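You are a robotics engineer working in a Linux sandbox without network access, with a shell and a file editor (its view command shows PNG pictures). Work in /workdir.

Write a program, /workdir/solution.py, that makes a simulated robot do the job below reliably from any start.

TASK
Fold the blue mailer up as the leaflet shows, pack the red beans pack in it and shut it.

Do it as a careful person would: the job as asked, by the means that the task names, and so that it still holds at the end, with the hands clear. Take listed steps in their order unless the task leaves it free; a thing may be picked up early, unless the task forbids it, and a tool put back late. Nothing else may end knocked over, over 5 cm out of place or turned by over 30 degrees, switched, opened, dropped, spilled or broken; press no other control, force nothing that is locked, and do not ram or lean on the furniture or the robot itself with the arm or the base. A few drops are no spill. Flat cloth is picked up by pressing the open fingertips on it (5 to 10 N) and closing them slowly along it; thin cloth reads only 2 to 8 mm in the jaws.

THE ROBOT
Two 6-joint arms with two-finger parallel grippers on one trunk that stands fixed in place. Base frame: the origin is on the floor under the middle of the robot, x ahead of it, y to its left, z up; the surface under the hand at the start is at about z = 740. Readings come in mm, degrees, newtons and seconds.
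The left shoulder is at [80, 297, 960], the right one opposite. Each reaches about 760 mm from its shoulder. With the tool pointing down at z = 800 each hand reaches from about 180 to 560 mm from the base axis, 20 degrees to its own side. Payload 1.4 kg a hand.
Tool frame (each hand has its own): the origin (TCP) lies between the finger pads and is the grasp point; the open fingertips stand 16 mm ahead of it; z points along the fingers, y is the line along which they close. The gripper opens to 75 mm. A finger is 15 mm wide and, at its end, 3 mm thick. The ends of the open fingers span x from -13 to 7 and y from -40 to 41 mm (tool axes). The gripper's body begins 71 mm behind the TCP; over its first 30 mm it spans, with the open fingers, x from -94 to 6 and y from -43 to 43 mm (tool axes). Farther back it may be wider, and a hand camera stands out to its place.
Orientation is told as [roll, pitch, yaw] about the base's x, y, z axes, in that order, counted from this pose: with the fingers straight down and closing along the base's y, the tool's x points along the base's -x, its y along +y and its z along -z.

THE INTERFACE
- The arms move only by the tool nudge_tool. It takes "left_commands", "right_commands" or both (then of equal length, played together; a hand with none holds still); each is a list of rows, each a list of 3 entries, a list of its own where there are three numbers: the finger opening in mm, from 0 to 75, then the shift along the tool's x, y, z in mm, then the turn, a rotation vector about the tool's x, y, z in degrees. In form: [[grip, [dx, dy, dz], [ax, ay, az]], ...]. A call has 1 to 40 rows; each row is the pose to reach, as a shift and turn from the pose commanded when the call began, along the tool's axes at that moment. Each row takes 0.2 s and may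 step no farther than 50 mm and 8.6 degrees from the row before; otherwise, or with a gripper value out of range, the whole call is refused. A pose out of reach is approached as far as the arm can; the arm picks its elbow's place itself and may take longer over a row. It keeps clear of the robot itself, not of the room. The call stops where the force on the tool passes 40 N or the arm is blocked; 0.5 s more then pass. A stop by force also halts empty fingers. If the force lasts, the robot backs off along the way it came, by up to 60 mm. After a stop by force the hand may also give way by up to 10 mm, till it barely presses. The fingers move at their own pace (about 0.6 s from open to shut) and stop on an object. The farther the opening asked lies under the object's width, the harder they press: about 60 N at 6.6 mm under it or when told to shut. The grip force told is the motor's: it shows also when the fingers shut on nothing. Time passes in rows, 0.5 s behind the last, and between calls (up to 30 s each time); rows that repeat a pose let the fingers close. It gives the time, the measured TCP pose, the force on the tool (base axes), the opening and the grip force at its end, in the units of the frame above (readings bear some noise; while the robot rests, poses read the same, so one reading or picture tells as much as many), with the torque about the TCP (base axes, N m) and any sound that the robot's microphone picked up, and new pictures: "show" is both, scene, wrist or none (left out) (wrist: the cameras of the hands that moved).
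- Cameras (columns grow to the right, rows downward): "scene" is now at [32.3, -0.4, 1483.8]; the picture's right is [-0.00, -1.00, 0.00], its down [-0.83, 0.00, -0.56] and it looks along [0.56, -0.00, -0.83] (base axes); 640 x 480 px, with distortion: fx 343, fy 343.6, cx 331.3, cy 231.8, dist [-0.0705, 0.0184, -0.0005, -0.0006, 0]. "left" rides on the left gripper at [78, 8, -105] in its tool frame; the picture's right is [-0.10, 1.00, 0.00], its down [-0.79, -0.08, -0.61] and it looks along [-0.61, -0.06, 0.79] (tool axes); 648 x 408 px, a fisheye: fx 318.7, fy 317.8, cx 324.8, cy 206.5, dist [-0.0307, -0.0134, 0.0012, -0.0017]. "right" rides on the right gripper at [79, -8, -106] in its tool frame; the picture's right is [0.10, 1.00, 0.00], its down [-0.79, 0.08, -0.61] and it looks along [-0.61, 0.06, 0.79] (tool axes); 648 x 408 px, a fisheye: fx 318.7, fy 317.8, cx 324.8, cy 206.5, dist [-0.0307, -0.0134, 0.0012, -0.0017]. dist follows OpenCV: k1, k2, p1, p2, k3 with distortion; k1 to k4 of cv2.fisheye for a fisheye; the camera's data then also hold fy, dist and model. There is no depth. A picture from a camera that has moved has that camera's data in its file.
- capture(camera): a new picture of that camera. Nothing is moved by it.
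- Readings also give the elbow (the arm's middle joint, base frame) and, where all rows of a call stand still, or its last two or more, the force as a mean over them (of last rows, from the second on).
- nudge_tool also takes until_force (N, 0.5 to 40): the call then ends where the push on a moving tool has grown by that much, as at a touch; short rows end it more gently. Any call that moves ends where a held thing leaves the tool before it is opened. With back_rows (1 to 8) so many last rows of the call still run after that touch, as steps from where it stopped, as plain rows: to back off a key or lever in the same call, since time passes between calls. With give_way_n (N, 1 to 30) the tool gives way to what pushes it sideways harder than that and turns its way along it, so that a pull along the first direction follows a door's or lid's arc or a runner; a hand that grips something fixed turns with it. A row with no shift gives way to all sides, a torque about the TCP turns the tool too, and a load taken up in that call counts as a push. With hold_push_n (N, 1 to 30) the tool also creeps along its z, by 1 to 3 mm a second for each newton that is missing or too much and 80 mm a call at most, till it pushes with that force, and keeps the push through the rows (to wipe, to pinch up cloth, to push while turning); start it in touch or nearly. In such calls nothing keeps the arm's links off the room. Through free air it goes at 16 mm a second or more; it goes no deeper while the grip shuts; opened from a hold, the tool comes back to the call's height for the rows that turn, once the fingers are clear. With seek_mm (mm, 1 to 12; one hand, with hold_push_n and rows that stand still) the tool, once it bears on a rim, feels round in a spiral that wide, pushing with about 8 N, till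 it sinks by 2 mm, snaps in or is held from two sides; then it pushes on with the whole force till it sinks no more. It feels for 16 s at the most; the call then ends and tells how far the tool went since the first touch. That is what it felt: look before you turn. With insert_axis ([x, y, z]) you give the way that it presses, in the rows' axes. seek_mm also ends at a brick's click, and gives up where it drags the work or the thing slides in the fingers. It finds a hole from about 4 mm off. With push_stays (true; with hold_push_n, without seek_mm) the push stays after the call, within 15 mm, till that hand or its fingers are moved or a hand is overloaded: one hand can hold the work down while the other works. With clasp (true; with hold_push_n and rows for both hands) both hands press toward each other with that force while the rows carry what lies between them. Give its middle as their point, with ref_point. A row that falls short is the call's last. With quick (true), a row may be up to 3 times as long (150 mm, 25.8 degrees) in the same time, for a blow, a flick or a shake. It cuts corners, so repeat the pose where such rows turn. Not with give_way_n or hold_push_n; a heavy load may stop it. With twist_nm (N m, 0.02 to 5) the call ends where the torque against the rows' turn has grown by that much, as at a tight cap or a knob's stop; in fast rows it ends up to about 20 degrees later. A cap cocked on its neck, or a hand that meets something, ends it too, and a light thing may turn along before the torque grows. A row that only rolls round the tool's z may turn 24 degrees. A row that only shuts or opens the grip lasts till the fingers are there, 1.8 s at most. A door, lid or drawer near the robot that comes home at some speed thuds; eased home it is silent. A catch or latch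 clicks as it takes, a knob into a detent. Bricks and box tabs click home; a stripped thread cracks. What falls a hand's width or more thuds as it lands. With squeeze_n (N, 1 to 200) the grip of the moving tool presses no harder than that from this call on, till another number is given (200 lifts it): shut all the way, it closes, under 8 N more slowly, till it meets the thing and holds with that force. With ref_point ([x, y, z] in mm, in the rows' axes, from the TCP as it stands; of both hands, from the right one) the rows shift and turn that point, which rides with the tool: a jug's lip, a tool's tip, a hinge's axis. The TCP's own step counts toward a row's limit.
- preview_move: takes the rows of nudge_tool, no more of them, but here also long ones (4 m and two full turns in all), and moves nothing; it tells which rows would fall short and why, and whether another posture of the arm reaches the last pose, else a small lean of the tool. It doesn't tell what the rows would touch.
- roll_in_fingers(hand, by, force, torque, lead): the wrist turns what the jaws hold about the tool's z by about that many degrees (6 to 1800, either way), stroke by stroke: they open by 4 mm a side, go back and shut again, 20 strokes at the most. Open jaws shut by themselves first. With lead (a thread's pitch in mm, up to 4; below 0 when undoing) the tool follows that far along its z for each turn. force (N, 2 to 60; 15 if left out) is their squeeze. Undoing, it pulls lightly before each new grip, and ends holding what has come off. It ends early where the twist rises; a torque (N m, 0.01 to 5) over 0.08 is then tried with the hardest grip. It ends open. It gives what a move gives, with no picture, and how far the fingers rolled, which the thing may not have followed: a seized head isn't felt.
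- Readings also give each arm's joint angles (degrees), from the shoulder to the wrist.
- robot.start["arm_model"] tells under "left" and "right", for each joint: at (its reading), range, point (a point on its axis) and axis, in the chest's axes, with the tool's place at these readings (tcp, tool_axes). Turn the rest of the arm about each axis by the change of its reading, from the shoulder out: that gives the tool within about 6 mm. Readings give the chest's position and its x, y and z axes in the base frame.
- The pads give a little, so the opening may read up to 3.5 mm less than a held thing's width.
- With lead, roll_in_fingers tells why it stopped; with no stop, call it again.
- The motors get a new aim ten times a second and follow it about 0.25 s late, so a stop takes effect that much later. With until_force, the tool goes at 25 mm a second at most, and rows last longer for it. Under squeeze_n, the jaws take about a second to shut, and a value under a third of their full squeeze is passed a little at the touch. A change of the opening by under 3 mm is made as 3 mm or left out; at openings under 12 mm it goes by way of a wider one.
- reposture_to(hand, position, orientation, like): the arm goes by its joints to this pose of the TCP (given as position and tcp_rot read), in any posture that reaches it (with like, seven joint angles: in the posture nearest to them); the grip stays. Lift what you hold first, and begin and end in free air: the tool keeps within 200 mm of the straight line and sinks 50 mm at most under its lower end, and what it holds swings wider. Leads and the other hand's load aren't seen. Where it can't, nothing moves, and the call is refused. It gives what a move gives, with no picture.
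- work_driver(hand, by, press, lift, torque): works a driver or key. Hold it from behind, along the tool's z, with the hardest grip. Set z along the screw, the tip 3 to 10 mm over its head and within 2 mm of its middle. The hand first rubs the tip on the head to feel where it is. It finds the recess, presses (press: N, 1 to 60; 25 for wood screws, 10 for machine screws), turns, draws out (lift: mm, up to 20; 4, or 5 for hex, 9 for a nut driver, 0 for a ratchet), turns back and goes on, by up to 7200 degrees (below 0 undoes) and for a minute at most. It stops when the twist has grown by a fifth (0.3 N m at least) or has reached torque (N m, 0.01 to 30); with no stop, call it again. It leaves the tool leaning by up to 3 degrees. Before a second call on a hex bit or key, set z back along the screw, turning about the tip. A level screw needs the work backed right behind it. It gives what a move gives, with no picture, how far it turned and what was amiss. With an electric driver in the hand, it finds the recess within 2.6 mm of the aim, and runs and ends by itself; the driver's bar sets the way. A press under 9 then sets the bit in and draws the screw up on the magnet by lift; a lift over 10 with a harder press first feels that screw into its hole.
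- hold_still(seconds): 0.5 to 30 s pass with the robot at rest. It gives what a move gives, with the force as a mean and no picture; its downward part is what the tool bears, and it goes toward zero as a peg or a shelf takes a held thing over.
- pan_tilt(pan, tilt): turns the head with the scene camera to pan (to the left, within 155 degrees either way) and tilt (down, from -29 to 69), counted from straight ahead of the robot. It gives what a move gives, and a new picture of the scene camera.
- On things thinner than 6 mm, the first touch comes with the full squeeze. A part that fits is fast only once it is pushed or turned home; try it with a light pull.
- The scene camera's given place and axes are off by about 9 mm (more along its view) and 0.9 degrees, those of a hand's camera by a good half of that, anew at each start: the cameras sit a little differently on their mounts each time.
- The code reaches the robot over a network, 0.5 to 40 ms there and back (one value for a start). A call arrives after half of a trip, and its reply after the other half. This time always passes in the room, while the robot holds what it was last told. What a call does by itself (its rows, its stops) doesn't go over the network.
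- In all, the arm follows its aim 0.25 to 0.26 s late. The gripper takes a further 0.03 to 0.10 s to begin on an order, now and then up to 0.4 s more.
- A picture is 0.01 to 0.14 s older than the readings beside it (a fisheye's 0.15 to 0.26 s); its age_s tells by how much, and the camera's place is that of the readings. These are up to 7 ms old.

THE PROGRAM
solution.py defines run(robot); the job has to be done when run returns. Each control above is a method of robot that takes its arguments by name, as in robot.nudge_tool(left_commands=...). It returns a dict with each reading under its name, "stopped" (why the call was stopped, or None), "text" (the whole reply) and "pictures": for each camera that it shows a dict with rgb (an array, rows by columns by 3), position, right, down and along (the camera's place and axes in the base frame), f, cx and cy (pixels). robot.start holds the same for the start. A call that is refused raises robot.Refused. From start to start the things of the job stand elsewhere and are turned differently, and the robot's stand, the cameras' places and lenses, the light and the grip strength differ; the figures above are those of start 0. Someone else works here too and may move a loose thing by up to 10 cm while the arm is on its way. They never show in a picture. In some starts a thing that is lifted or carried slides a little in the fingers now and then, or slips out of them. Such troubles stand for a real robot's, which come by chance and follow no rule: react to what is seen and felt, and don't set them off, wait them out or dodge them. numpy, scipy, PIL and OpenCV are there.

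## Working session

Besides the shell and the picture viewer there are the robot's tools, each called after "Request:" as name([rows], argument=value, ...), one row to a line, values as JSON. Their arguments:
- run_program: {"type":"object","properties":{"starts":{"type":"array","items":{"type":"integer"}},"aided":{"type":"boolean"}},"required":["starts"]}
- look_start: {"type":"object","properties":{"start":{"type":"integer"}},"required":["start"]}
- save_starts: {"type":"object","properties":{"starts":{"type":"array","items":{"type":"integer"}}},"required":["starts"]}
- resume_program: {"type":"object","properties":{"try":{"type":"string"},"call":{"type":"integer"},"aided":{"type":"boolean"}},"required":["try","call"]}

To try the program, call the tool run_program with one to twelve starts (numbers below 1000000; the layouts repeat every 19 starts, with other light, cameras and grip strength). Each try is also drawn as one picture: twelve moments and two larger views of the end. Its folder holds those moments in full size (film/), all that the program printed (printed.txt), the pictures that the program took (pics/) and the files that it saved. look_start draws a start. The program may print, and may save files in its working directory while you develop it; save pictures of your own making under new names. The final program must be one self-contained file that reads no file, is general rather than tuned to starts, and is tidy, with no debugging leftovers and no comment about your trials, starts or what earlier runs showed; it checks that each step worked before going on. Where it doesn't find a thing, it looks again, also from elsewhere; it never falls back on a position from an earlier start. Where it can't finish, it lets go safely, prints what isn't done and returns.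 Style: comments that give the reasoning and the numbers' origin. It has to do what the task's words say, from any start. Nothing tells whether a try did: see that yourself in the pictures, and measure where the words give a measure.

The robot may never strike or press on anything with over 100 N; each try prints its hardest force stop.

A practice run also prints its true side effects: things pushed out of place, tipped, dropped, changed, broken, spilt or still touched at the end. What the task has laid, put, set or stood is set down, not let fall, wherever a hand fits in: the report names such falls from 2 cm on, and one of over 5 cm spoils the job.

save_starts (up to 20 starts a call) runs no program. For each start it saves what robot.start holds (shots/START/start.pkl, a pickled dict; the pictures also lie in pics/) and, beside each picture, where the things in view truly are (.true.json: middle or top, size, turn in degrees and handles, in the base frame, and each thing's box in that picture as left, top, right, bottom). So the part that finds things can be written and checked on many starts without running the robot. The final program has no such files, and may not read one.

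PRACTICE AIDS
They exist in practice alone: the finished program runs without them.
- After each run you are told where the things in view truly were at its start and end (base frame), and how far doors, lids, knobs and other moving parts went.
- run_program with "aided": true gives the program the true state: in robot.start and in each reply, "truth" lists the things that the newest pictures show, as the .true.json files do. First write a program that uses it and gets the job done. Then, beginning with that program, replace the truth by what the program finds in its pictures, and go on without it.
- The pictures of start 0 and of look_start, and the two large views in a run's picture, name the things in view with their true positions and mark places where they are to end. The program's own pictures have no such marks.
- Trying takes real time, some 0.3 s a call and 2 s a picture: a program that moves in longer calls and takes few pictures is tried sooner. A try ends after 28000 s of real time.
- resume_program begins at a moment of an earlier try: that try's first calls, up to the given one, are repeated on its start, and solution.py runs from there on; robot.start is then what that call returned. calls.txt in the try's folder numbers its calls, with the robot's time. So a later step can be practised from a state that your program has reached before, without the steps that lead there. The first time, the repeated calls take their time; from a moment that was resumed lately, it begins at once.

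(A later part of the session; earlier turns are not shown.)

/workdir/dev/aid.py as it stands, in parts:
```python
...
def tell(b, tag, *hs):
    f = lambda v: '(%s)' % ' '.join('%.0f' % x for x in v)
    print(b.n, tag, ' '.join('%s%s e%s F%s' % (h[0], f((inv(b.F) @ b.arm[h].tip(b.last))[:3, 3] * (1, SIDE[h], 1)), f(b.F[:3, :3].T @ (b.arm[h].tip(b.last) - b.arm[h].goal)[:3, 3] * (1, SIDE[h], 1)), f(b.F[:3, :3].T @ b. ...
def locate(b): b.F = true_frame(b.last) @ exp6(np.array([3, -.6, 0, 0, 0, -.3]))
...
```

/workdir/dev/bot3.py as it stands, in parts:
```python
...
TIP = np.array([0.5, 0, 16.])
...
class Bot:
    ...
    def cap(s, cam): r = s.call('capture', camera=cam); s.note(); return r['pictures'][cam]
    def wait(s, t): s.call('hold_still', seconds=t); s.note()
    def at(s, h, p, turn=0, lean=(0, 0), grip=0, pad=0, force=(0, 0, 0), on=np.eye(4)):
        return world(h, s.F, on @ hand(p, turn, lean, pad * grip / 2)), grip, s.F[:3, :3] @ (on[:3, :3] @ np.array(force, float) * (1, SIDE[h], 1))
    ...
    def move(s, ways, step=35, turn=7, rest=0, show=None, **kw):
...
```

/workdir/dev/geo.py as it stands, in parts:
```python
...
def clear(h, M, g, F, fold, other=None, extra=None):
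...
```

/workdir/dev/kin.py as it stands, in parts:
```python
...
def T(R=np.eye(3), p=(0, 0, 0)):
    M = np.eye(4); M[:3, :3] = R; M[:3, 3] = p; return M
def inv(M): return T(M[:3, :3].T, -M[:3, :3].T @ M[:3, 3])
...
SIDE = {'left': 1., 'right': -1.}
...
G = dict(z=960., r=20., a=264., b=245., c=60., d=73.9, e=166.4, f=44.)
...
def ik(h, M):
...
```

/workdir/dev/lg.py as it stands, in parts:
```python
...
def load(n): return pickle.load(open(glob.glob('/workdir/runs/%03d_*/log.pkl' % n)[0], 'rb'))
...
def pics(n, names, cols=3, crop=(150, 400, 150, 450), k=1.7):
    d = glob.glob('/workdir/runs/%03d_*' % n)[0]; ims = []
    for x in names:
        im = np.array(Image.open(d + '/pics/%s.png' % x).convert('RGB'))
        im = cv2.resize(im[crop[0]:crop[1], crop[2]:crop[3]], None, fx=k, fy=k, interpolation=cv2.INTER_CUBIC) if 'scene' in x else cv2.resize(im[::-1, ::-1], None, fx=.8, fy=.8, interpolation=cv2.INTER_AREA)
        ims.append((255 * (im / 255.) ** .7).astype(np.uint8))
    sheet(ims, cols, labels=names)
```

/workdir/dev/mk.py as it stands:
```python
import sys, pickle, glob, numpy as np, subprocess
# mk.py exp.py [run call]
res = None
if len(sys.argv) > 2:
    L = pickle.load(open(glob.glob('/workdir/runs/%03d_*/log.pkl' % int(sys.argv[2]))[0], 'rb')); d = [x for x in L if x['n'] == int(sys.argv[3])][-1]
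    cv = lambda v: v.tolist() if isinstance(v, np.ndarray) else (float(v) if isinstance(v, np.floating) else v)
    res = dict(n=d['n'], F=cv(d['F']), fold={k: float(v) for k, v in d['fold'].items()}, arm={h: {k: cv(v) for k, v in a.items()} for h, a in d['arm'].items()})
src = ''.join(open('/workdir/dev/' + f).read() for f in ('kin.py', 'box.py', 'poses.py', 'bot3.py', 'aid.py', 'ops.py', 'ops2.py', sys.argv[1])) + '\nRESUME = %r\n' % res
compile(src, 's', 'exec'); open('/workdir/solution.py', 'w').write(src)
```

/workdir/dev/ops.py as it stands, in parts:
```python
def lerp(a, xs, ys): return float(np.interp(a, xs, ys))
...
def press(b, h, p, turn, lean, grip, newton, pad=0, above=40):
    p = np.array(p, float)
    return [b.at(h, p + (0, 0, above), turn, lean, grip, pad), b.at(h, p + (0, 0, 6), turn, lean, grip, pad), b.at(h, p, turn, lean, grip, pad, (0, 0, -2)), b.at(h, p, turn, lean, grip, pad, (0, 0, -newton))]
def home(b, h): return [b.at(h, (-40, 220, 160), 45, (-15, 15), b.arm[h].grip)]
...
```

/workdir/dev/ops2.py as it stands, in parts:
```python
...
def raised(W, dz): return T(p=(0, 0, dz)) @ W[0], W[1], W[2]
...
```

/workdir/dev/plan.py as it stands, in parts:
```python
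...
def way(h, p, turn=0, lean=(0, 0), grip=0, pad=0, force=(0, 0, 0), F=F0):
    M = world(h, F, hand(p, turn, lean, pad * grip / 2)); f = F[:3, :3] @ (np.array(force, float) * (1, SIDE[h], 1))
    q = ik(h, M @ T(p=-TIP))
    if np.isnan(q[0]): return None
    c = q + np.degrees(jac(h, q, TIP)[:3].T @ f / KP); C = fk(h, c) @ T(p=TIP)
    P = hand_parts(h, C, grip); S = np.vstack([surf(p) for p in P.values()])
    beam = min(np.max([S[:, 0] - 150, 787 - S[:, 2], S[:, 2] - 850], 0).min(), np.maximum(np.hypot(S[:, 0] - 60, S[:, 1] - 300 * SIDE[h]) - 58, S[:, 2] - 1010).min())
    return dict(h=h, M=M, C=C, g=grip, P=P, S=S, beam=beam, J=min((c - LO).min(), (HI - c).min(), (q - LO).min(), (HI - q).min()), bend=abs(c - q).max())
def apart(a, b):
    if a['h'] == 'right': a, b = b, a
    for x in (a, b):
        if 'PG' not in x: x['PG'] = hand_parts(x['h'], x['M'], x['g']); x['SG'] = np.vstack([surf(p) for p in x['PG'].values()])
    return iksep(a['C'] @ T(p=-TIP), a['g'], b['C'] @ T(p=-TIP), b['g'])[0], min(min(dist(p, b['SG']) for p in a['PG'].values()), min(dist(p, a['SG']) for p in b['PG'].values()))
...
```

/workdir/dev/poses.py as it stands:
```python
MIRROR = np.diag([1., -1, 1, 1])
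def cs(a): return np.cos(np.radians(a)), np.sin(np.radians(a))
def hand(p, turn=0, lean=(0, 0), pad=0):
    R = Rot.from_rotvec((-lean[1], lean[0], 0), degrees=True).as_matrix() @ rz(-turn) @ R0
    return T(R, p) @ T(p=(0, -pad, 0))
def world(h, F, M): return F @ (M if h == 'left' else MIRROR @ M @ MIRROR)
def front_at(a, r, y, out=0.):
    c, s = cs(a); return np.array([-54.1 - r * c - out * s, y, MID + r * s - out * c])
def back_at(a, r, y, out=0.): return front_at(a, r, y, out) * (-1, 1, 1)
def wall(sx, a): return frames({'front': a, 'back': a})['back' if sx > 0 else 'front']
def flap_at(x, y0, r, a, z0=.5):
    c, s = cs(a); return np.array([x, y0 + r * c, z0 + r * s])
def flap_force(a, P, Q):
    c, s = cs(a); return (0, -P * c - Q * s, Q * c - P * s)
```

View /workdir/dev/leaf.png

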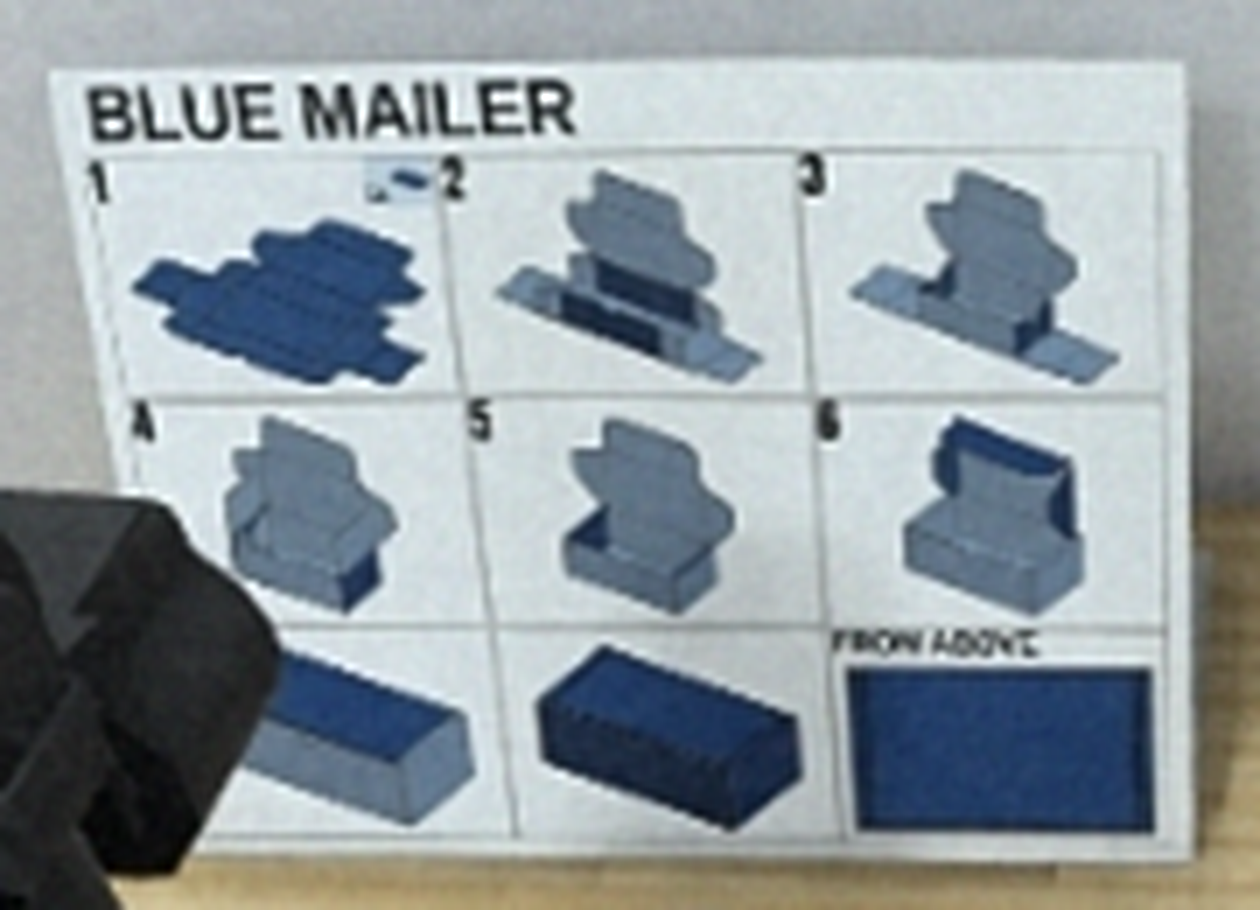

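View /workdir/runs/039_start18/pics/045_scene.png

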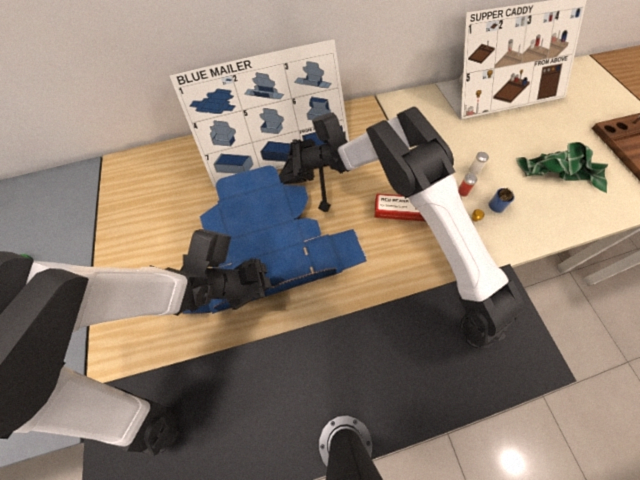

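```bash
cd /workdir/dev && cat > ops3.py <<'E'
def ear_pusher(b, w, sx, e, k=1., r=36, z=16):
    c, s = cs(e); d = np.array([-sx * s, c, 0]); n = np.array([sx * c, s, 0])
    if sx < 0: turn, lean = 90, (lerp(e, (0, 45, 90, 135, 165), (-15, -12, 0, 14, 20)), lerp(e, (0, 45, 90, 135, 165), (25, 38, 42, 36, 28)))
    else: turn, lean = lerp(e, (45, 135), (0, 90)), (lerp(e, (0, 45, 90, 135, 165), (5, 0, -15, -24, -26)), lerp(e, (0, 45, 90, 135, 165), (48, 45, 40, 34, 28)))
    return b.at(w, np.array([sx * 54.1, 94.8, z]) + r * d + 6 * n, turn, lean, force=-k * lerp(e, (0, 12, 40), (0, 3, 2)) * n)
def floor_hold(b, h, newton=25): return press(b, h, (0, 35, 5), 90, (-8, 35), 0, newton, above=70)
E
cat > e14.py <<'E'
def work(b):
    w, h = 'left', 'right'; locate(b); b.tag = 'hold'; b.fold = dict(front=85, back=80, innerL=35, topL=5)
    b.move({h: [b.at(h, (-10, 110, 120), 90, (-8, 30))] + floor_hold(b, h), w: [b.at(w, (-85, 140, 110), 90, (-15, 25)), raised(ear_pusher(b, w, -1, -25), 50), ear_pusher(b, w, -1, -25)]}, show='both'); tell(b, 'held', h, w)
    for sx, name in ((-1, 'fearL'), (1, 'bearL')):
        b.tag = name
        for A in ((-10, 5, 20, 35), (50, 65, 80, 95), (110, 125, 140), (155, 168)):
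            b.fold[name] = A[-1]
            b.move({w: [ear_pusher(b, w, sx, e) for e in A]}, show='wrist'); tell(b, name, w, h)
        b.wait(2); b.cap(w); tell(b, 'held', w); b.tag = 'out'
        b.move({w: [ear_pusher(b, w, sx, e, k) for e, k in ((150, .6), (130, .3), (110, 0), (90, 0), (70, 0))]}, show='wrist'); tell(b, 'free', w); b.fold[name] = 92
        if sx < 0:
            b.tag = 'to back'
            b.move({w: [b.at(w, (0, 130, 55), 60, (0, 35)), b.at(w, (20, 175, 70), 20, (0, 40)), b.at(w, (75, 175, 55), 0, (5, 45)), b.at(w, (78, 150, 30), 0, (5, 48)), ear_pusher(b, w, 1, -25)]}, show='wrist'); tell(b, 'behind', w)
    b.tag = 'away'
    b.move({w: [b.at(w, (5, 150, 80), 30, (-8, 35))] + home(b, w)}, show='both'); tell(b, 'end', w, h)
E
sed -i "s/'ops2.py', sys/'ops2.py', 'ops3.py', sys/" mk.py && python3 mk.py e14.py 39 45 && time python3 dry.py
```

```text
real 0
sim time 33
hold r n19 J48: plate/front 3@12
hold l n19 J10: 
fearL l n13 J11: j5/lid -12@12, j5/tuck -10@12, j5/wingL -9@12, fing/fearL -5@3, tip/fearL -4@3, base/other -2@12, plate/other 4@12
out l n20 J24: plate/wingL -14@19, base/wingL -13@17, j5/wingL -6@0, j5/lid -6@0, j5/tuck -4@0, plate/fearL -2@5, base/fearL -1@5
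to back l n18 J31: base/wingL -3@6, plate/wingL 1@4
bearL l n24 J24: plate/wingL -15@7, base/wingL -12@10, plate/fearL -3@23, plate/innerL -3@3, fing/fearL -2@21, tip/bearL -2@3, fing/wingL -1@8
away l n7 J41: base/wingL -9@0, plate/wingL -3@0, fing/wingL 1@0
real	0m1.936s
user	0m1.985s
sys	0m0.079s
```

```bash
cd /workdir/dev && nproc && cat > opt.py <<'E'
from plan import *
from multiprocessing import Pool
import itertools
def score(job):
    h, p, turn, lean, grip, pad, folds, skip, other, F, extra = job
    a = way(h, p, turn, lean, grip, pad, F=F)
    if a is None or a['J'] < 6: return -99, 'J'
    c = [(a['beam'] - 10, 'beam'), (a['J'] + 2, 'J')]
    for fold in folds:
        c += [(v, '%s/%s' % k) for k, v in clear(h, a['M'], grip, F, fold, None, extra).items() if k[1] != 'beam' and (k[0].rstrip('+-'), k[1]) not in skip and (k[0].rstrip('+-'), '*') not in skip]
    if other is not None:
        s, d = apart(a, other); c += [(s - 10, 'ik'), (d, 'other')]
    return min(c)
def grid(h, p, folds, skip, other=None, turns=range(-30, 121, 30), lxs=range(-45, 31, 15), lys=range(-15, 61, 15), grip=0, pad=0, F=F0, extra=None):
    keys = list(itertools.product(turns, lxs, lys))
    with Pool() as P: R = P.map(score, [(h, p, t, (a, b), grip, pad, folds, skip, other, F, extra) for t, a, b in keys], 8)
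    return dict(zip(keys, R))
def both(*gs): return {k: min(g[k] for g in gs) for k in gs[0]}
def best(g, n=6): return ' | '.join('t%d(%d,%d) %.0f %s' % (*k, *g[k]) for k in sorted(g, key=lambda k: -g[k][0])[:n])
E
cat > t.py <<'E'
from opt import *
hold = {h: way(h, (-5, 45, 5), 90, (-5, 35), force=(0, 0, -25)) for h in SIDE}
for sx, nm in ((-1, 'fear'), (1, 'bear')):
    for e in (-20, 30, 70, 100, 135, 168):
        c, s = cs(e); d = np.array([-sx * s, c, 0]); n = np.array([sx * c, s, 0]); p = np.array([sx * 54.1, 94.8, 25]) + 36 * d + 6 * n
        gs = []
        for h, t, o in (('left', 'L', 'right'), ('right', 'R', 'left')):
            f = dict(front=87, back=87); f[nm + t] = e + (20 if e < 0 else 0)
            if sx > 0: f['fear' + t] = 92
            gs.append(grid(h, p, [f], {('tip', nm + t), ('fing', nm + t)}, hold[o]))
        print(nm, e, p, best(both(*gs), 5))
E
time python3 t.py
```

```text
2
fear -20 [-72.1 126.6  25. ] t60(0,45) 20 tip+/outerR | t-30(0,30) 19 beam | t-30(15,30) 19 plate/bearL | t-30(0,15) 18 base+/fearR | t120(0,15) 18 tip+/outerL
fear 30 [-41.3 129.   25. ] t0(0,60) 16 plate/innerR | t60(-15,15) 15 tip+/outerL | t-30(15,30) 15 tip-/outerL | t-30(0,30) 15 tip-/outerL | t-30(0,15) 14 plate/wingL
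fear 70 [-22.3 112.8  25. ] t-30(-15,30) 15 tip-/outerL | t-30(-15,45) 15 tip+/outerR | t90(0,30) 14 tip+/outerL | t60(-15,30) 13 tip+/outerL | t0(0,60) 13 plate/wingL
fear 100 [-17.6  94.5  25. ] t-30(-15,45) 15 tip-/floor | t90(0,30) 14 tip+/outerR | t90(0,45) 13 tip+/floor | t90(-15,30) 12 base+/fearR | t90(-15,45) 12 tip+/floor
fear 135 [-24.4  73.6  25. ] t90(0,45) 13 tip+/floor | t90(0,30) 12 j5/tuck | t60(-15,45) 8 base+/front | t-30(-15,45) 7 plate/wingL | t0(-15,0) 6 base+/lid
fear 168 [-40.7  60.8  25. ] t120(15,45) 1 fing+/front | t0(0,30) 1 base+/wingL | t120(15,30) 1 fing+/front | t60(0,30) 0 fing-/front | t-30(0,45) -0 base+/bearR
bear -20 [ 72.1 126.6  25. ] t-30(0,30) 19 tip+/outerR | t0(15,30) 19 tip+/outerR | t-30(0,45) 18 plate/table | t0(15,15) 18 fing+/wingR | t0(15,45) 18 tip-/outerL
bear 30 [ 41.3 129.   25. ] t0(0,60) 16 plate/innerR | t-30(-30,45) 15 tip+/outerR | t-30(-15,45) 15 tip-/outerL | t30(15,60) 14 tip+/outerR | t0(-15,60) 13 plate/innerL
bear 70 [ 22.3 112.8  25. ] t-30(-30,45) 15 tip+/outerR | t-30(-15,45) 14 plate/wingL | t0(0,60) 13 plate/wingL | t0(-15,60) 13 plate/innerL | t-30(-45,30) 12 tip+/outerR
bear 100 [17.6 94.5 25. ] t-30(-30,45) 13 plate/wingL | t90(-15,45) 10 tip-/fearL | t60(-30,45) 9 plate/wingL | t90(-15,30) 8 fing+/fearR | t0(-30,60) 8 cam/table
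bear 135 [24.4 73.6 25. ] t120(-15,30) 8 fing+/fearR | t90(-15,45) 7 plate/wingL | t90(-15,30) 6 plate/wingL | t-30(-30,60) 5 plate/innerL | t0(-45,-15) 4 other
bear 168 [40.7 60.8 25. ] t30(-45,15) -1 base-/lid | t-30(-45,-15) -1 base+/lid | t90(-30,45) -1 plate/fearL | t120(-15,30) -1 plate/wingL | t30(-45,30) -1 plate/wingR
real	0m36.598s
user	1m7.302s
sys	0m2.639s
```

```bash
cd /workdir/dev && cat > t.py <<'E'
from opt import *
hold = {h: way(h, (-5, 45, 5), 90, (-5, 35), force=(0, 0, -25)) for h in SIDE}
sx, nm = 1, 'bear'; G = {}
for e, r in ((-20, 36), (20, 36), (55, 36), (90, 34), (120, 34), (152, 34)):
    c, s = cs(e); d = np.array([-sx * s, c, 0]); n = np.array([sx * c, s, 0]); p = np.array([sx * 54.1, 94.8, 22]) + r * d + 6 * n
    gs = []
    for h, t, o in (('left', 'L', 'right'), ('right', 'R', 'left')):
        f = dict(front=87, back=85); f[nm + t] = e + (20 if e < 0 else 0)
        gs.append(grid(h, p, [f], {('tip', nm + t), ('fing', nm + t), ('tip', 'floor'), ('tip', 'outer' + t)}, hold[o], turns=range(-45, 121, 15), lxs=range(-40, 21, 10), lys=range(10, 61, 10)))
    G[e] = both(*gs); print(nm, e, p, best(G[e], 7))
pickle.dump(G, open('g.pkl', 'wb'))
E
time python3 t.py
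```

```text
bear -20 [ 72.1 126.6  22. ] t0(0,60) 20 tip+/table | t15(10,60) 20 tip+/table | t-15(10,30) 20 tip+/table | t0(20,20) 19 cam/wingL | t-45(0,30) 19 tip+/table | t0(20,30) 19 tip+/table | t-30(0,40) 19 tip+/table
bear 20 [ 47.4 130.7  22. ] t-30(-30,40) 20 tip+/table | t-45(-40,30) 20 tip+/table | t-45(-30,40) 20 tip+/table | t-15(-20,50) 20 tip+/table | t-30(-40,30) 19 tip+/table | t-15(-10,50) 19 plate/wingR | t0(-20,50) 18 plate/wingR
bear 55 [ 28.1 120.4  22. ] t-45(-30,30) 21 tip+/table | t-30(-30,40) 20 tip+/table | t-45(-30,40) 20 plate/innerL | t-45(-20,40) 19 tip+/topL | t-15(-20,50) 19 plate/wingL | t-30(-40,30) 19 J | t105(-20,40) 18 tip+/table
bear 90 [ 20.1 100.8  22. ] t-45(-30,40) 18 plate/innerL | t-45(-20,40) 16 plate/wingL | t-30(-40,40) 16 plate/topL | t105(-10,50) 16 plate/wingL | t-30(-40,30) 16 plate/wingL | t-30(-30,50) 16 plate/innerR | t-45(-30,30) 15 plate/wingL
bear 120 [21.7 83.  22. ] t-30(-40,40) 13 plate/wingL | t90(-20,20) 13 plate/fearL | t90(-20,30) 12 plate/fearL | t90(-20,40) 12 plate/fearL | t-30(-30,50) 11 plate/wingL | t-45(-30,40) 11 plate/fearR | t105(-10,50) 10 plate/wingL
bear 152 [32.8 67.6 22. ] t105(-20,30) 8 plate/wingR | t90(-20,30) 8 plate/wingR | t75(-30,30) 7 plate/fearL | t90(-30,30) 7 plate/fearL | t105(-20,40) 7 plate/wingR | t90(-20,40) 7 plate/wingL | t105(-20,50) 7 cam/innerL
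real	0m53.180s
user	1m38.008s
sys	0m3.707s
```

```bash
cd /workdir/dev && cat > t.py <<'E'
import pickle
G = pickle.load(open('g.pkl', 'rb'))
for k in [(-30,-10,50),(-30,-20,50),(-30,-30,40),(-30,-30,50),(-30,-40,40),(-15,-30,50),(-15,-40,50),(0,-20,50),(0,-30,50),(30,-20,50),(60,-20,50),(90,-20,40),(90,-10,50),(105,-10,50)]:
    print(k, ' | '.join('%.0f %s' % G[e][k] for e in G))
E
python3 t.py
```

```text
(-30, -10, 50) 14 plate/table | 14 plate/table | 14 plate/table | 12 plate/wingL | 1 plate/wingL | -11 plate/wingL
(-30, -20, 50) 14 plate/wingL | 17 plate/innerL | 15 plate/innerL | 14 plate/innerR | 6 plate/wingL | -6 plate/wingL
(-30, -30, 40) 10 plate/wingR | 20 tip+/table | 20 tip+/table | 14 plate/wingR | 3 plate/wingR | -11 plate/wingL
(-30, -30, 50) 15 plate/innerR | 16 plate/innerR | 15 plate/innerR | 16 plate/innerR | 11 plate/wingL | -1 plate/wingL
(-30, -40, 40) 16 plate/wingL | 17 plate/innerL | 17 plate/innerL | 16 plate/topL | 13 plate/wingL | -2 plate/wingR
(-15, -30, 50) 14 plate/innerL | 14 plate/innerL | 14 plate/innerR | 14 plate/wingL | 2 plate/wingL | -11 plate/wingL
(-15, -40, 50) 9 plate/innerL | 9 plate/innerL | 9 plate/innerR | 9 plate/innerR | 9 plate/outerR | -2 plate/wingL
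(0, -20, 50) 12 plate/wingR | 18 plate/wingR | 13 plate/wingL | -0 plate/wingR | -13 plate/wingL | -15 plate/wingR
(0, -30, 50) 14 plate/wingL | 15 plate/innerL | 15 plate/innerR | 6 plate/wingL | -8 base+/wingR | -13 plate/wingL
(30, -20, 50) 2 plate/wingR | 4 plate/wingR | -6 base+/wingR | -8 base-/wingR | -13 plate/wingL | -15 plate/wingR
(60, -20, 50) -13 base-/wingL | -7 base-/wingR | -1 base-/wingR | -4 plate/wingL | -4 plate/wingL | -12 plate/wingR
(90, -20, 40) -14 plate/wingR | 4 plate/wingR | 16 plate/wingR | 12 plate/fearR | 12 plate/fearL | 7 plate/wingL
(90, -10, 50) -10 base-/wingR | -4 plate/wingL | 6 plate/wingR | 10 plate/wingL | 7 plate/wingL | -4 plate/wingL
(105, -10, 50) -10 plate/wingL | 6 plate/wingR | 15 plate/wingL | 16 plate/wingL | 10 plate/wingL | -2 plate/wingR
```

```bash
cd /workdir/dev && cat > t.py <<'E'
from opt import *
hold = {h: way(h, (-5, 45, 5), 90, (-5, 35), force=(0, 0, -25)) for h in SIDE}
sx, nm = 1, 'bear'
for pad in (1, -1): print(pad, [ (h, (inv(F0) @ way(h, (0, 130, 20), 90, (0, 0), 60, pad)['M'])[:3, 3]) for h in SIDE])
for e, r, g in ((-15, 42, 60), (-15, 42, 30), (-15, 42, 0), (20, 40, 50), (55, 38, 20)):
    c, s = cs(e); d = np.array([-sx * s, c, 0]); n = np.array([sx * c, s, 0]); p = np.array([sx * 54.1, 94.8, 20]) + r * d + 2 * n
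    gs = []
    for h, t, o in (('left', 'L', 'right'), ('right', 'R', 'left')):
        f = dict(front=87, back=87); f[nm + t] = e + (15 if e < 0 else 0); f['fear' + t] = 92
        gs.append(grid(h, p, [f], {('tip', nm + t), ('fing', nm + t), ('tip', 'floor'), ('tip', 'outer' + t)}, hold[o], turns=range(75, 121, 15), lxs=range(-40, 1, 10), lys=range(20, 61, 10), grip=g, pad=1))
    print(nm, e, g, p, best(both(*gs), 7))
E
time python3 t.py
```

```text
1 [('left', array([-30., 130.,  20.])), ('right', array([ -30., -130.,   20.]))]
-1 [('left', array([ 30., 130.,  20.])), ('right', array([  30., -130.,   20.]))]
bear -15 60 [ 66.9 134.9  20. ] t90(-20,50) -4 cam/table | t105(-10,50) -5 tip+/table | t75(-30,40) -5 base-/wingR | t75(-10,50) -6 plate/wingL | t75(0,60) -6 cam/table | t90(-20,40) -6 base+/wingL | t120(-10,30) -6 tip+/table
bear -15 30 [ 66.9 134.9  20. ] t120(-10,40) 3 tip+/table | t105(-20,40) 2 tip+/table | t90(-30,30) 2 tip+/table | t90(-30,40) 2 tip+/table | t120(-20,30) 2 tip+/table | t75(-40,30) 2 tip+/table | t90(-30,20) 1 fing+/wingL
bear -15 0 [ 66.9 134.9  20. ] t120(-30,50) 14 plate/innerL | t120(-30,40) 12 plate/wingL | t120(-20,50) 11 J | t90(-40,40) 10 cam/table | t90(-40,30) 9 plate/wingL | t105(-40,40) 7 plate/fearL | t105(-30,40) 7 plate/wingL
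bear 20 50 [ 42.3 133.1  20. ] t90(-10,50) 6 base+/wingL | t105(0,50) 6 tip+/table | t105(-10,20) 5 tip+/table | t90(-10,40) 4 base-/wingR | t105(0,40) 4 base+/wingL | t90(-10,30) 3 base+/wingL | t105(-10,30) 3 tip+/table
bear 55 20 [ 24.1 118.2  20. ] t90(-10,40) 12 fing+/fearR | t105(0,50) 11 plate/wingL | t90(-10,50) 11 cam/table | t105(-10,40) 10 tip+/table | t120(-10,30) 9 tip+/table | t105(-10,50) 9 tip+/table | t120(0,40) 8 J
real	0m8.752s
user	0m14.740s
sys	0m0.696s
```

```bash
cd /workdir/dev && cat > ops3.py <<'E'
def round_ear(sx, e, r, out, z):
    c, s = cs(e); n = np.array([sx * c, s, 0])
    return np.array([sx * 54.1, 94.8, z]) + r * np.array([-sx * s, c, 0]) + out * n, -n
def back_ear(b, w, e, k=1.):
    E = (-20, 20, 55, 75, 95, 125, 158); f = lambda *v: lerp(e, E, v)
    p, n = round_ear(1, e, f(36, 36, 38, 42, 38, 34, 34), f(7, 7, 8, 8, 8, 7, 5), 20)
    return b.at(w, p, f(-15, -15, -5, 45, 90, 90, 90), (f(-2, -12, -28, -34, -24, -21, -23), f(50, 50, 47, 45, 40, 35, 30)), force=k * f(0, 3, 2, 2, 2, 2, 2) * n)
def front_ear(b, w, e, k=1.):
    E = (-25, 20, 60, 90, 120); f = lambda *v: lerp(e, E, v)
    p, n = round_ear(-1, e, 34, f(12, 12, 10, 7, 4), 28)
    return b.at(w, p, 90, (f(-8, -8, -5, -3, 0), 33), f(0, 0, 0, 0, 0), 1, k * f(0, 3, 2, 2, 2) * n)
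def floor_hold(b, h, newton=25): return press(b, h, (-5, 45, 5), 90, (-5, 35), 0, newton, above=70)
E
cat > e14.py <<'E'
def work(b):
    w, h = 'left', 'right'; locate(b); b.tag = 'hold'; b.fold = dict(front=85, back=80, innerL=35, topL=5)
    b.move({h: [b.at(h, (-10, 110, 120), 90, (-5, 30))] + floor_hold(b, h), w: [b.at(w, (20, 190, 110), 10, (-5, 35)), b.at(w, (78, 180, 70), -15, (-2, 45)), b.at(w, (78, 150, 35), -15, (-2, 50)), back_ear(b, w, -20)]}, show='both'); tell(b, 'held', h, w)
    name = 'bearL'
    for A in ((-5, 10, 25, 40), (55, 65, 75, 85, 95), (110, 125), (140, 158)):
        b.fold[name] = A[-1]; b.tag = name + str(A[-1])
        b.move({w: [back_ear(b, w, e) for e in A]}, show='wrist'); tell(b, name, w, h)
    b.wait(4); b.cap(w); tell(b, 'held', w); b.tag = 'out'
    b.move({w: [back_ear(b, w, e, k) for e, k in ((140, .6), (125, .3), (110, 0), (95, 0))] + [b.at(w, (10, 125, 30), 90, (-20, 38))]}, show='wrist'); tell(b, 'free', w); b.fold[name] = 92
    b.tag = 'to front'
    b.move({w: [b.at(w, (-15, 160, 65), 90, (-10, 33)), b.at(w, (-78, 155, 65), 90, (-8, 33)), front_ear(b, w, -25)]}, show='wrist'); tell(b, 'before', w)
    name = 'fearL'
    for A in ((-5, 10, 25, 40), (55, 70, 85)):
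        b.fold[name] = A[-1]; b.tag = name + str(A[-1])
        b.move({w: [front_ear(b, w, e) for e in A]}, show='wrist'); tell(b, name, w, h)
    jaw = lambda x, y, g, z=28: b.at(w, (x, y, z), 90, (-2, 30), g, 1)
    b.tag = 'straddle'; b.fold[name] = 125
    b.move({w: [jaw(-22, 106, 48), jaw(-24, 90, 46), jaw(-28, 72, 42), jaw(-32, 58, 38)]}, show='wrist'); tell(b, 'straddle', w); b.fold[name] = 170; b.tag = 'squeeze'
    b.move({w: [jaw(-42, 56, 20), jaw(-49, 56, 9)]}, rest=5, show='wrist'); print(b.last[w + '_opening']); tell(b, 'squeezed', w)
    b.tag = 'out'; b.fold[name] = 125
    b.move({w: [jaw(-30, 58, 40), jaw(-24, 90, 46), jaw(-22, 112, 48)]}, show='wrist'); tell(b, 'free', w); b.fold[name] = 92
    b.tag = 'away'
    b.move({w: [jaw(-22, 140, 48, 90)] + home(b, w)}, show='both'); tell(b, 'end', w, h)
E
python3 mk.py e14.py 39 45 && time python3 dry.py
```

```text
75.0
real 0
sim time 29
hold r n21 J49: plate/fearR 2@14, plate/front 2@14
hold l n21 J38: plate/innerL 5@14, fing/bearL 5@14, tip/bearL 5@14
bearL40 l n5 J37: plate/innerL -7@4, tip/bearL -1@4
bearL95 l n18 J15: plate/innerL -6@0, cam/table -2@9, tip/bearL 1@17, plate/fearL 4@16, fing/bearL 4@17
bearL125 l n2 J21: tip/bearL 3@1
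bearL158 l n2 J26: tip/bearL 3@1, base/other 12@1, plate/other 13@1, fing/other 17@1
out l n8 J18: fing/fearL -6@5, tip/fearL -2@5, plate/fearL 5@3, base/other 18@5, plate/other 24@5
to front l n6 J14: 
fearL40 l n4 J16: tip/fearL -3@3, fing/fearL 2@3
fearL85 l n3 J27: tip/fearL -4@2, fing/fearL -1@2
straddle l n4 J29: fing/fearL -6@3, tip/fearL -5@2, base/other 18@3
squeeze l n2 J31: fing/front -2@1, tip/front -2@1, tip/fearL -1@1, fing/fearL 1@1, base/front 3@0, base/other 17@0, plate/other 23@0
away l n9 J31: 
real	0m2.313s
user	0m2.018s
sys	0m0.093s
```

```bash
cd /workdir/dev && python3 - <<'E'
s = open('ops3.py').read()
s = s.replace("(f(-2, -12, -28, -34, -24, -21, -23), f(50, 50, 47, 45, 40, 35, 30))", "(f(-2, -10, -24, -31, -24, -21, -23), f(45, 45, 41, 36, 36, 34, 30))").replace("f(7, 7, 8, 8, 8, 7, 5), 20)", "f(7, 7, 7, 7, 6, 5, 3), f(22, 24, 26, 26, 24, 20, 18))")
s = s.replace("(-5, 45, 5), 90, (-5, 35)", "(0, 52, 5), 90, (-4, 28)")
open('ops3.py', 'w').write(s)
s = open('e14.py').read()
s = s.replace("b.at(w, (10, 125, 30), 90, (-20, 38))", "b.at(w, (18, 130, 35), 90, (-18, 36))").replace("(-2, 50)", "(-2, 45)")
open('e14.py', 'w').write(s)
E
python3 mk.py e14.py 39 45 && python3 dry.py
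```

```text
75.0
real 0
sim time 29
hold r n21 J49: 
hold l n21 J39: fing/bearL 4@14, tip/bearL 4@14
bearL40 l n5 J41: tip/bearL -2@4, plate/innerL 2@2, fing/bearL 3@4
bearL95 l n18 J18: tip/bearL -2@17, base/wingL 2@3, fing/bearL 4@17
bearL125 l n2 J22: tip/bearL 1@1, fing/bearL 4@1
bearL158 l n2 J27: tip/bearL 2@1, base/other 5@1, plate/other 11@1, fing/other 13@1
out l n8 J19: fing/fearL -6@5, tip/fearL -2@5, base/other 14@5, plate/other 20@5, fing/other 22@5
to front l n6 J14: 
fearL40 l n4 J16: tip/fearL -3@3, fing/fearL 2@3
fearL85 l n3 J27: tip/fearL -4@2, fing/fearL -1@2
straddle l n4 J29: fing/fearL -6@3, tip/fearL -5@2, base/other 14@3, plate/other 20@3, fing/other 22@3
squeeze l n2 J31: fing/front -2@1, tip/front -2@1, tip/fearL -1@1, fing/fearL 1@1, base/front 3@0, base/other 13@0, plate/other 19@0
away l n9 J31: 
```

```bash
cd /workdir/dev && sed -i 's/(0, 52, 5), 90, (-4, 28)/(0, 62, 5), 90, (-3, 31)/' ops3.py && python3 mk.py e14.py 39 45 && python3 dry.py | grep -E "hold|158|strad"; cat lg.py; cat util.py
```

```text
hold r n21 J49: 
hold l n21 J39: fing/bearL 4@14, tip/bearL 4@14
bearL158 l n2 J27: tip/bearL 2@1, base/other 19@1, plate/other 20@1
straddle l n4 J29: fing/fearL -6@3, tip/fearL -5@2
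from util import *
exec(open('/workdir/dev/box.py').read()); exec(open('/workdir/dev/poses.py').read()); exec(open('/workdir/dev/bot3.py').read())
def load(n): return pickle.load(open(glob.glob('/workdir/runs/%03d_*/log.pkl' % n)[0], 'rb'))
def tipof(d, h):
    a = d['arm'][h]; return T(p=(0, 0, a['dz'])) @ fk(h, ik(h, pose(d, h)) + a['off']) @ T(p=TIP)
def film(n, idx, cols=3):
    f = sorted(glob.glob(glob.glob('/workdir/runs/%03d_*' % n)[0] + '/film/*.png')); sheet([np.array(Image.open(f[i]).convert('RGB'))[:, 60:580] for i in idx], cols, labels=[f[i].split('/')[-1] for i in idx])
def pics(n, names, cols=3, crop=(150, 400, 150, 450), k=1.7):
    d = glob.glob('/workdir/runs/%03d_*' % n)[0]; ims = []
    for x in names:
        im = np.array(Image.open(d + '/pics/%s.png' % x).convert('RGB'))
        im = cv2.resize(im[crop[0]:crop[1], crop[2]:crop[3]], None, fx=k, fy=k, interpolation=cv2.INTER_CUBIC) if 'scene' in x else cv2.resize(im[::-1, ::-1], None, fx=.8, fy=.8, interpolation=cv2.INTER_AREA)
        ims.append((255 * (im / 255.) ** .7).astype(np.uint8))
    sheet(ims, cols, labels=names)
import sys, json, pickle, glob; sys.path.insert(0, '/workdir/dev')
from kin import *
from PIL import Image
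def loadpic(p):
    c = json.load(open(p + '.json')); c['rgb'] = np.array(Image.open(p + '.png').convert('RGB')); return c
def topview(c, C, F, x0, x1, y0, y1, k=2, z=0):
    xs = np.arange(x1, x0, -1 / k); ys = np.arange(y1, y0, -1 / k)
    X, Y = np.meshgrid(xs, ys, indexing='ij'); uv = project(c, C, app(F, np.stack([X, Y, 0 * X + z], -1))).astype(np.float32)
    return cv2.remap(c['rgb'], uv[..., 0], uv[..., 1], cv2.INTER_CUBIC)
def sheet(ims, cols, out='/workdir/dev/v.png', labels=None):
    h = max(i.shape[0] for i in ims); w = max(i.shape[1] for i in ims); n = (len(ims) + cols - 1) // cols
    W = np.zeros((h * n, w * cols, 3), np.uint8)
    for i, im in enumerate(ims):
        im = np.ascontiguousarray(im).copy()
        if labels: cv2.putText(im, str(labels[i]), (3, 14), 0, .5, (255, 0, 255), 1, cv2.LINE_AA)
        W[h * (i // cols):h * (i // cols) + im.shape[0], w * (i % cols):w * (i % cols) + im.shape[1]] = im
    Image.fromarray(W).save(out)
```

Request:
resume_program(try="039_start18", call=45, aided=true)

```text
start 18: the program ran to its end; ended at 139 s after 15 calls; force stops 0; side effects: kit box is still touched; picture: runs/040_start18/film.png
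truly, at the start (base frame, mm): blue mailer middle [321.0, 96.0, 741.0], turned -74.0 degrees; red beans pack middle [412.0, -306.0, 758.0], turned -111.0 degrees; blue mailer inside top [325.0, 97.0, 743.0], turned -74.0 degrees; carrying knob middle [332.0, -491.0, 755.0], turned -90.0 degrees; blue mailer left outer wall middle [287.0, 221.0, 741.0], turned to -0.0 degrees (shut 90.0, open 0.0); toothpick cup middle [352.0, -571.0, 774.0], turned -90.0 degrees; blue mailer front wall middle [239.0, 73.0, 741.0], turned to 0.0 degrees (shut 90.0, open 0.0); blue mailer left front ear middle [209.0, 188.0, 741.0], turned to -0.0 degrees (shut 90.0, open 0.0); blue mailer back wall middle [404.0, 119.0, 741.0], turned to -0.0 degrees (shut 90.0, open 0.0); blue mailer left back ear middle [371.0, 233.0, 741.0], turned to 0.0 degrees (shut 90.0, open 0.0); blue mailer left wall top middle [277.0, 255.0, 741.0], turned to 0.0 degrees (shut 90.0, open 0.0); cayenne shaker middle [422.0, -501.0, 774.0], turned -90.0 degrees; blue mailer left inner wall middle [268.0, 288.0, 741.0], turned to 0.0 degrees (shut 90.0, open 0.0); blue mailer right outer wall middle [356.0, -29.0, 741.0], turned to -0.0 degrees (shut 90.0, open 0.0); blue mailer lid middle [485.0, 141.0, 741.0], turned to -0.0 degrees (shut 90.0, open 0.0); blue mailer left lid wing middle [455.0, 247.0, 741.0], turned to 0.0 degrees (shut 90.0, open 0.0)
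truly, at the end (base frame, mm): blue mailer middle [331.0, 65.0, 741.0], turned -95.0 degrees; red beans pack middle [412.0, -306.0, 758.0], turned -111.0 degrees; blue mailer inside top [335.0, 64.0, 743.0], turned -95.0 degrees; blue mailer right outer wall middle [319.0, -65.0, 742.0], turned to 0.2 degrees (shut 90.0, open 0.0); blue mailer right front ear middle [264.0, -48.0, 771.0], turned to -1.3 degrees (shut 90.0, open 0.0); blue mailer right back ear middle [386.0, -60.0, 769.0], turned to -0.9 degrees (shut 90.0, open 0.0); blue mailer right wall top middle [316.0, -99.0, 742.0], turned to 0.1 degrees (shut 90.0, open 0.0); blue mailer front wall middle [275.0, 70.0, 773.0], turned to 84.8 degrees (shut 90.0, open 0.0); blue mailer back wall middle [397.0, 59.0, 771.0], turned to 68.2 degrees (shut 90.0, open 0.0); blue mailer right inner wall middle [313.0, -134.0, 742.0], turned to -0.0 degrees (shut 90.0, open 0.0); blue mailer right lid wing middle [417.0, -54.0, 849.0], turned to 1.4 degrees (shut 90.0, open 0.0); blue mailer lid middle [427.0, 56.0, 849.0], turned to 0.6 degrees (shut 90.0, open 0.0); blue mailer left inner wall middle [349.0, 256.0, 762.0], turned to 35.0 degrees (shut 90.0, open 0.0); blue mailer left front ear middle [286.0, 188.0, 772.0], turned to 1.3 degrees (shut 90.0, open 0.0); blue mailer left back ear middle [383.0, 154.0, 778.0], turned to 93.9 degrees (shut 90.0, open 0.0); blue mailer left wall top middle [347.0, 229.0, 742.0], turned to 4.9 degrees (shut 90.0, open 0.0)
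truly, parts that move: blue mailer left outer wall turns from 90 (shut) to 0 (open) degrees: -0 at the start, -1.1 to 2.6 on the way, 0.1 at the end; blue mailer front wall turns from 90 (shut) to 0 (open) degrees: 0 at the start, 0 to 142.8 on the way, 84.8 at the end; blue mailer left front ear turns from 90 (shut) to 0 (open) degrees: -0 at the start, -13.4 to 12.4 on the way, 1.3 at the end; blue mailer back wall turns from 90 (shut) to 0 (open) degrees: -0 at the start, -0 to 138.3 on the way, 68.2 at the end; blue mailer left back ear turns from 90 (shut) to 0 (open) degrees: 0 at the start, -5.4 to 162.4 on the way, 93.9 at the end; blue mailer left wall top turns from 90 (shut) to 0 (open) degrees: 0 at the start, 0 to 5.3 on the way, 4.9 at the end; blue mailer left inner wall turns from 90 (shut) to 0 (open) degrees: 0 at the start, 0 to 35.4 on the way, 35 at the end; blue mailer right outer wall turns from 90 (shut) to 0 (open) degrees: -0 at the start, -0 to 1.7 on the way, 0.2 at the end
46 held r(-11 72 -2) e(-11 10 -7) F(-1 2 28) l(70 128 22) e(-3 1 -0) F(0 1 2) | M(324 64 741)-1 t0 bw=80 fw=84 liw=35 lwt=5 rfe=-1 rlw=1 
47 bearL l(29 124 25) e(-6 -3 0) F(3 2 -2) r(-11 72 -2) e(-11 10 -7) F(-0 2 29) | bw=84 lbe=52 lfe=-2 
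48 bearL l(19 91 29) e(3 -6 5) F(0 2 2) r(-11 72 -3) e(-11 10 -8) F(-1 1 29) | bw=76 lbe=105 llw=1 
49 bearL l(30 75 25) e(7 -5 5) F(-3 2 -0) r(-11 72 -3) e(-11 10 -8) F(-1 1 29) | bw=72 lbe=132 
50 bearL l(49 62 25) e(10 -3 7) F(-2 3 2) r(-11 72 -3) e(-11 10 -8) F(-1 1 28) | bw=68 lbe=162 
52 held l(49 61 24) e(10 -3 6) F(-3 2 1) | 
53 free l(20 129 35) e(2 -1 0) F(1 -0 -2) | lbe=94 
54 before l(-82 122 26) e(-3 1 -2) F(1 2 2) | 
55 fearL l(-46 124 28) e(-5 -4 -0) F(-6 1 0) r(-11 72 -3) e(-11 10 -8) F(-2 1 29) | M(324 64 742)-1 t0 fw=100 lfe=12 
56 fearL l(-50 109 22) e(-29 4 -6) F(-5 4 2) r(-11 72 -3) e(-11 10 -8) F(-1 2 30) | fw=103 lfe=11 
57 straddle l(-68 70 20) e(-17 12 -7) F(-4 2 1) | M(327 64 742)-3 t0 fw=107 low=-1 
9.7
58 squeezed l(-60 61 25) e(-7 5 -3) F(1 0 -1) | M(327 64 741)-3 t0 fw=98 lfe=0 low=0 
59 free l(-60 107 28) e(-14 -5 1) F(-0 -2 -1) | M(331 65 741)-5 t0 fw=107 lfe=5 
60 end l(-39 220 160) e(1 -0 -0) F(-1 1 -2) r(-10 71 -2) e(-10 9 -7) F(-2 2 30) | fw=85 lfe=1 
real 76
```

```bash
cd /workdir/dev && cat > t.py <<'E'
from lg import *
pics(40, ['047_left', '048_left', '050_left', '055_left', '060_scene', '060_right'], 3)
from plan import *
for h in SIDE:
  for t, l, g, pad in ((90, (-8, 33), 26, -1), (90, (-24, 33), 0, 0), (90, (-24, 15), 0, 0), (70, (-24, 25), 0, 0), (90, (-8, 15), 26, -1)):
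    a = way(h, (-70, 135, 12), t, l, g, pad, (3, 0, 0)); print(h, t, l, ik(h, a['M'] @ T(p=-TIP)), 'beam %.0f' % a['beam'])
E
python3 t.py
```

```text
Traceback (most recent call last):
  File "/workdir/dev/t.py", line 2, in <module>
    pics(40, ['047_left', '048_left', '050_left', '055_left', '060_scene', '060_right'], 3)
    ~~~~^^^^^^^^^^^^^^^^^^^^^^^^^^^^^^^^^^^^^^^^^^^^^^^^^^^^^^^^^^^^^^^^^^^^^^^^^^^^^^^^^^^
  File "/workdir/dev/lg.py", line 11, in pics
    im = np.array(Image.open(d + '/pics/%s.png' % x).convert('RGB'))
                  ~~~~~~~~~~^^^^^^^^^^^^^^^^^^^^^^^^
FileNotFoundError: [Errno 2] No such file or directory: '/workdir/runs/040_start18/pics/047_left.png'
```

View /workdir/dev/v.png

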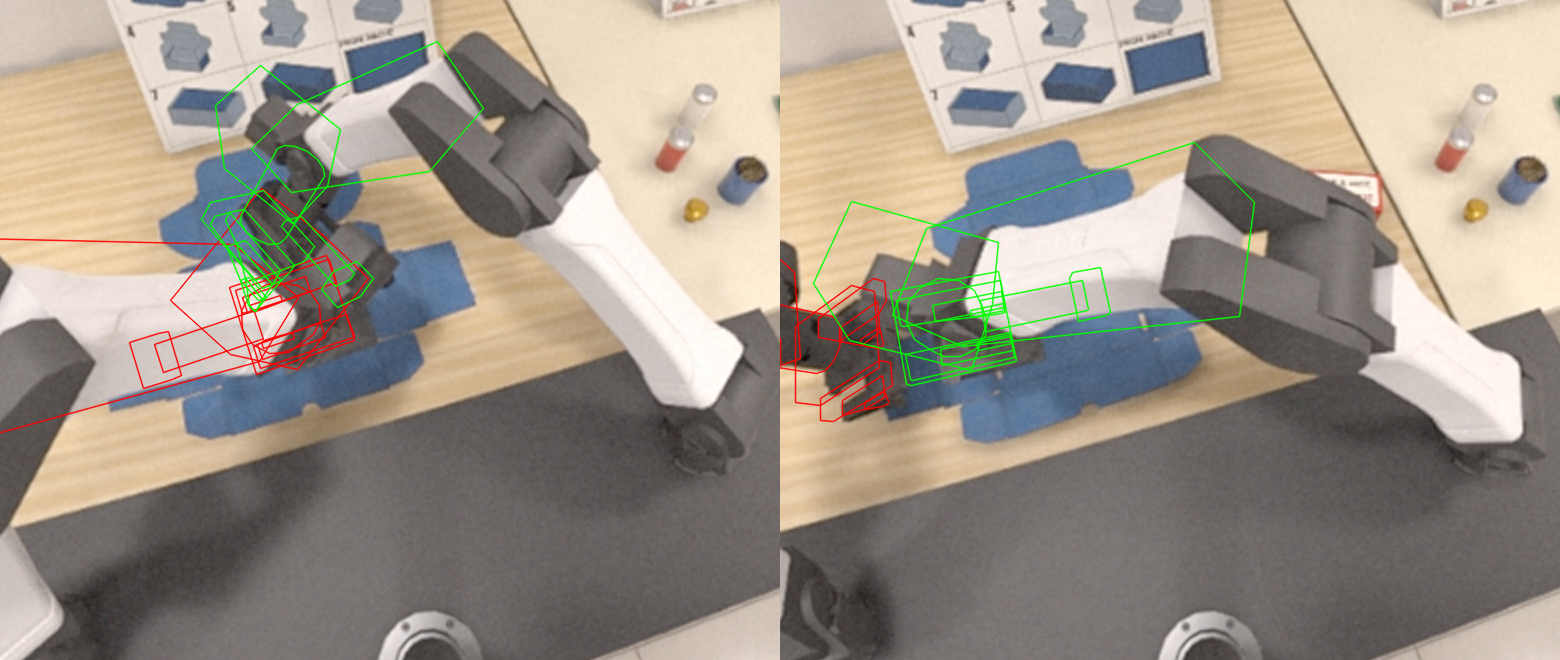

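```bash
cd /workdir/dev && ls ../runs/040_start18/pics/*.png | xargs -n1 basename | tr '\n' ' '; cat > t.py <<'E'
from lg import *
from plan import *
for h in SIDE:
  for t, l, g, pad in ((90, (-8, 33), 26, -1), (90, (-24, 33), 0, 0), (90, (-24, 15), 0, 0), (70, (-24, 25), 0, 0), (90, (-8, 15), 26, -1)):
    a = way(h, (-70, 135, 12), t, l, g, pad, (3, 0, 0)); print(h, t, l, ik(h, a['M'] @ T(p=-TIP)), 'beam %.0f' % a['beam'])
E
python3 t.py
```

```text
065_scene.png 066_left.png 066_right.png 066_scene.png 067_left.png 068_left.png 069_left.png 071_left.png 073_left.png 074_left.png 076_left.png 077_left.png 078_left.png 079_left.png 080_left.png 082_left.png 083_left.png 083_scene.png left 90 (-8, 33) [ 12.4   8.2 156.8  -1.5  59.9 -73.2] beam 81
left 90 (-24, 33) [ 19.1   7.  176.3 -38.7  68.1 -63.8] beam 2
left 90 (-24, 15) [ 37.7   4.1 167.9 -20.3  92.7 -53. ] beam 36
left 70 (-24, 25) [ 24.5   2.8 170.5 -26.   77.9 -41.9] beam 24
left 90 (-8, 15) [ 27.3   8.9 151.    6.   80.4 -61.5] beam 84
right 90 (-8, 33) [ 39.8  16.3 147.8 -12.5  70.6 -45.2] beam 73
right 90 (-24, 33) [ 51.4  16.9 161.3 -39.   88.3 -38. ] beam 25
right 90 (-24, 15) [ 59.2  18.4 146.1 -10.1 102.5 -33.6] beam 36
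right 70 (-24, 25) [ 51.9  15.2 153.7 -23.3  93.3 -19.1] beam 19
right 90 (-8, 15) [ 48.5  21.  133.7   8.7  86.1 -40.9] beam 77
```

```bash
cd /workdir/dev; tail -18 ../runs/040_start18/calls.txt | cut -c1-110; cat > t.py <<'E'
from lg import *
pics(40, ['067_left', '069_left', '071_left', '074_left', '077_left', '083_scene'], 3)
E
python3 t.py
```

```text
43 101.0 s capture
44 104.7 s nudge_tool
45 109.3 s nudge_tool
46 114.1 s nudge_tool
47 115.6 s nudge_tool
48 119.8 s nudge_tool
49 120.7 s nudge_tool
50 121.7 s nudge_tool
51 126.2 s hold_still
52 126.2 s capture
53 127.7 s nudge_tool
54 129.4 s nudge_tool
55 130.8 s nudge_tool
56 131.9 s nudge_tool
57 133.3 s nudge_tool
58 135.2 s nudge_tool
59 136.8 s nudge_tool
60 139.2 s nudge_tool
```

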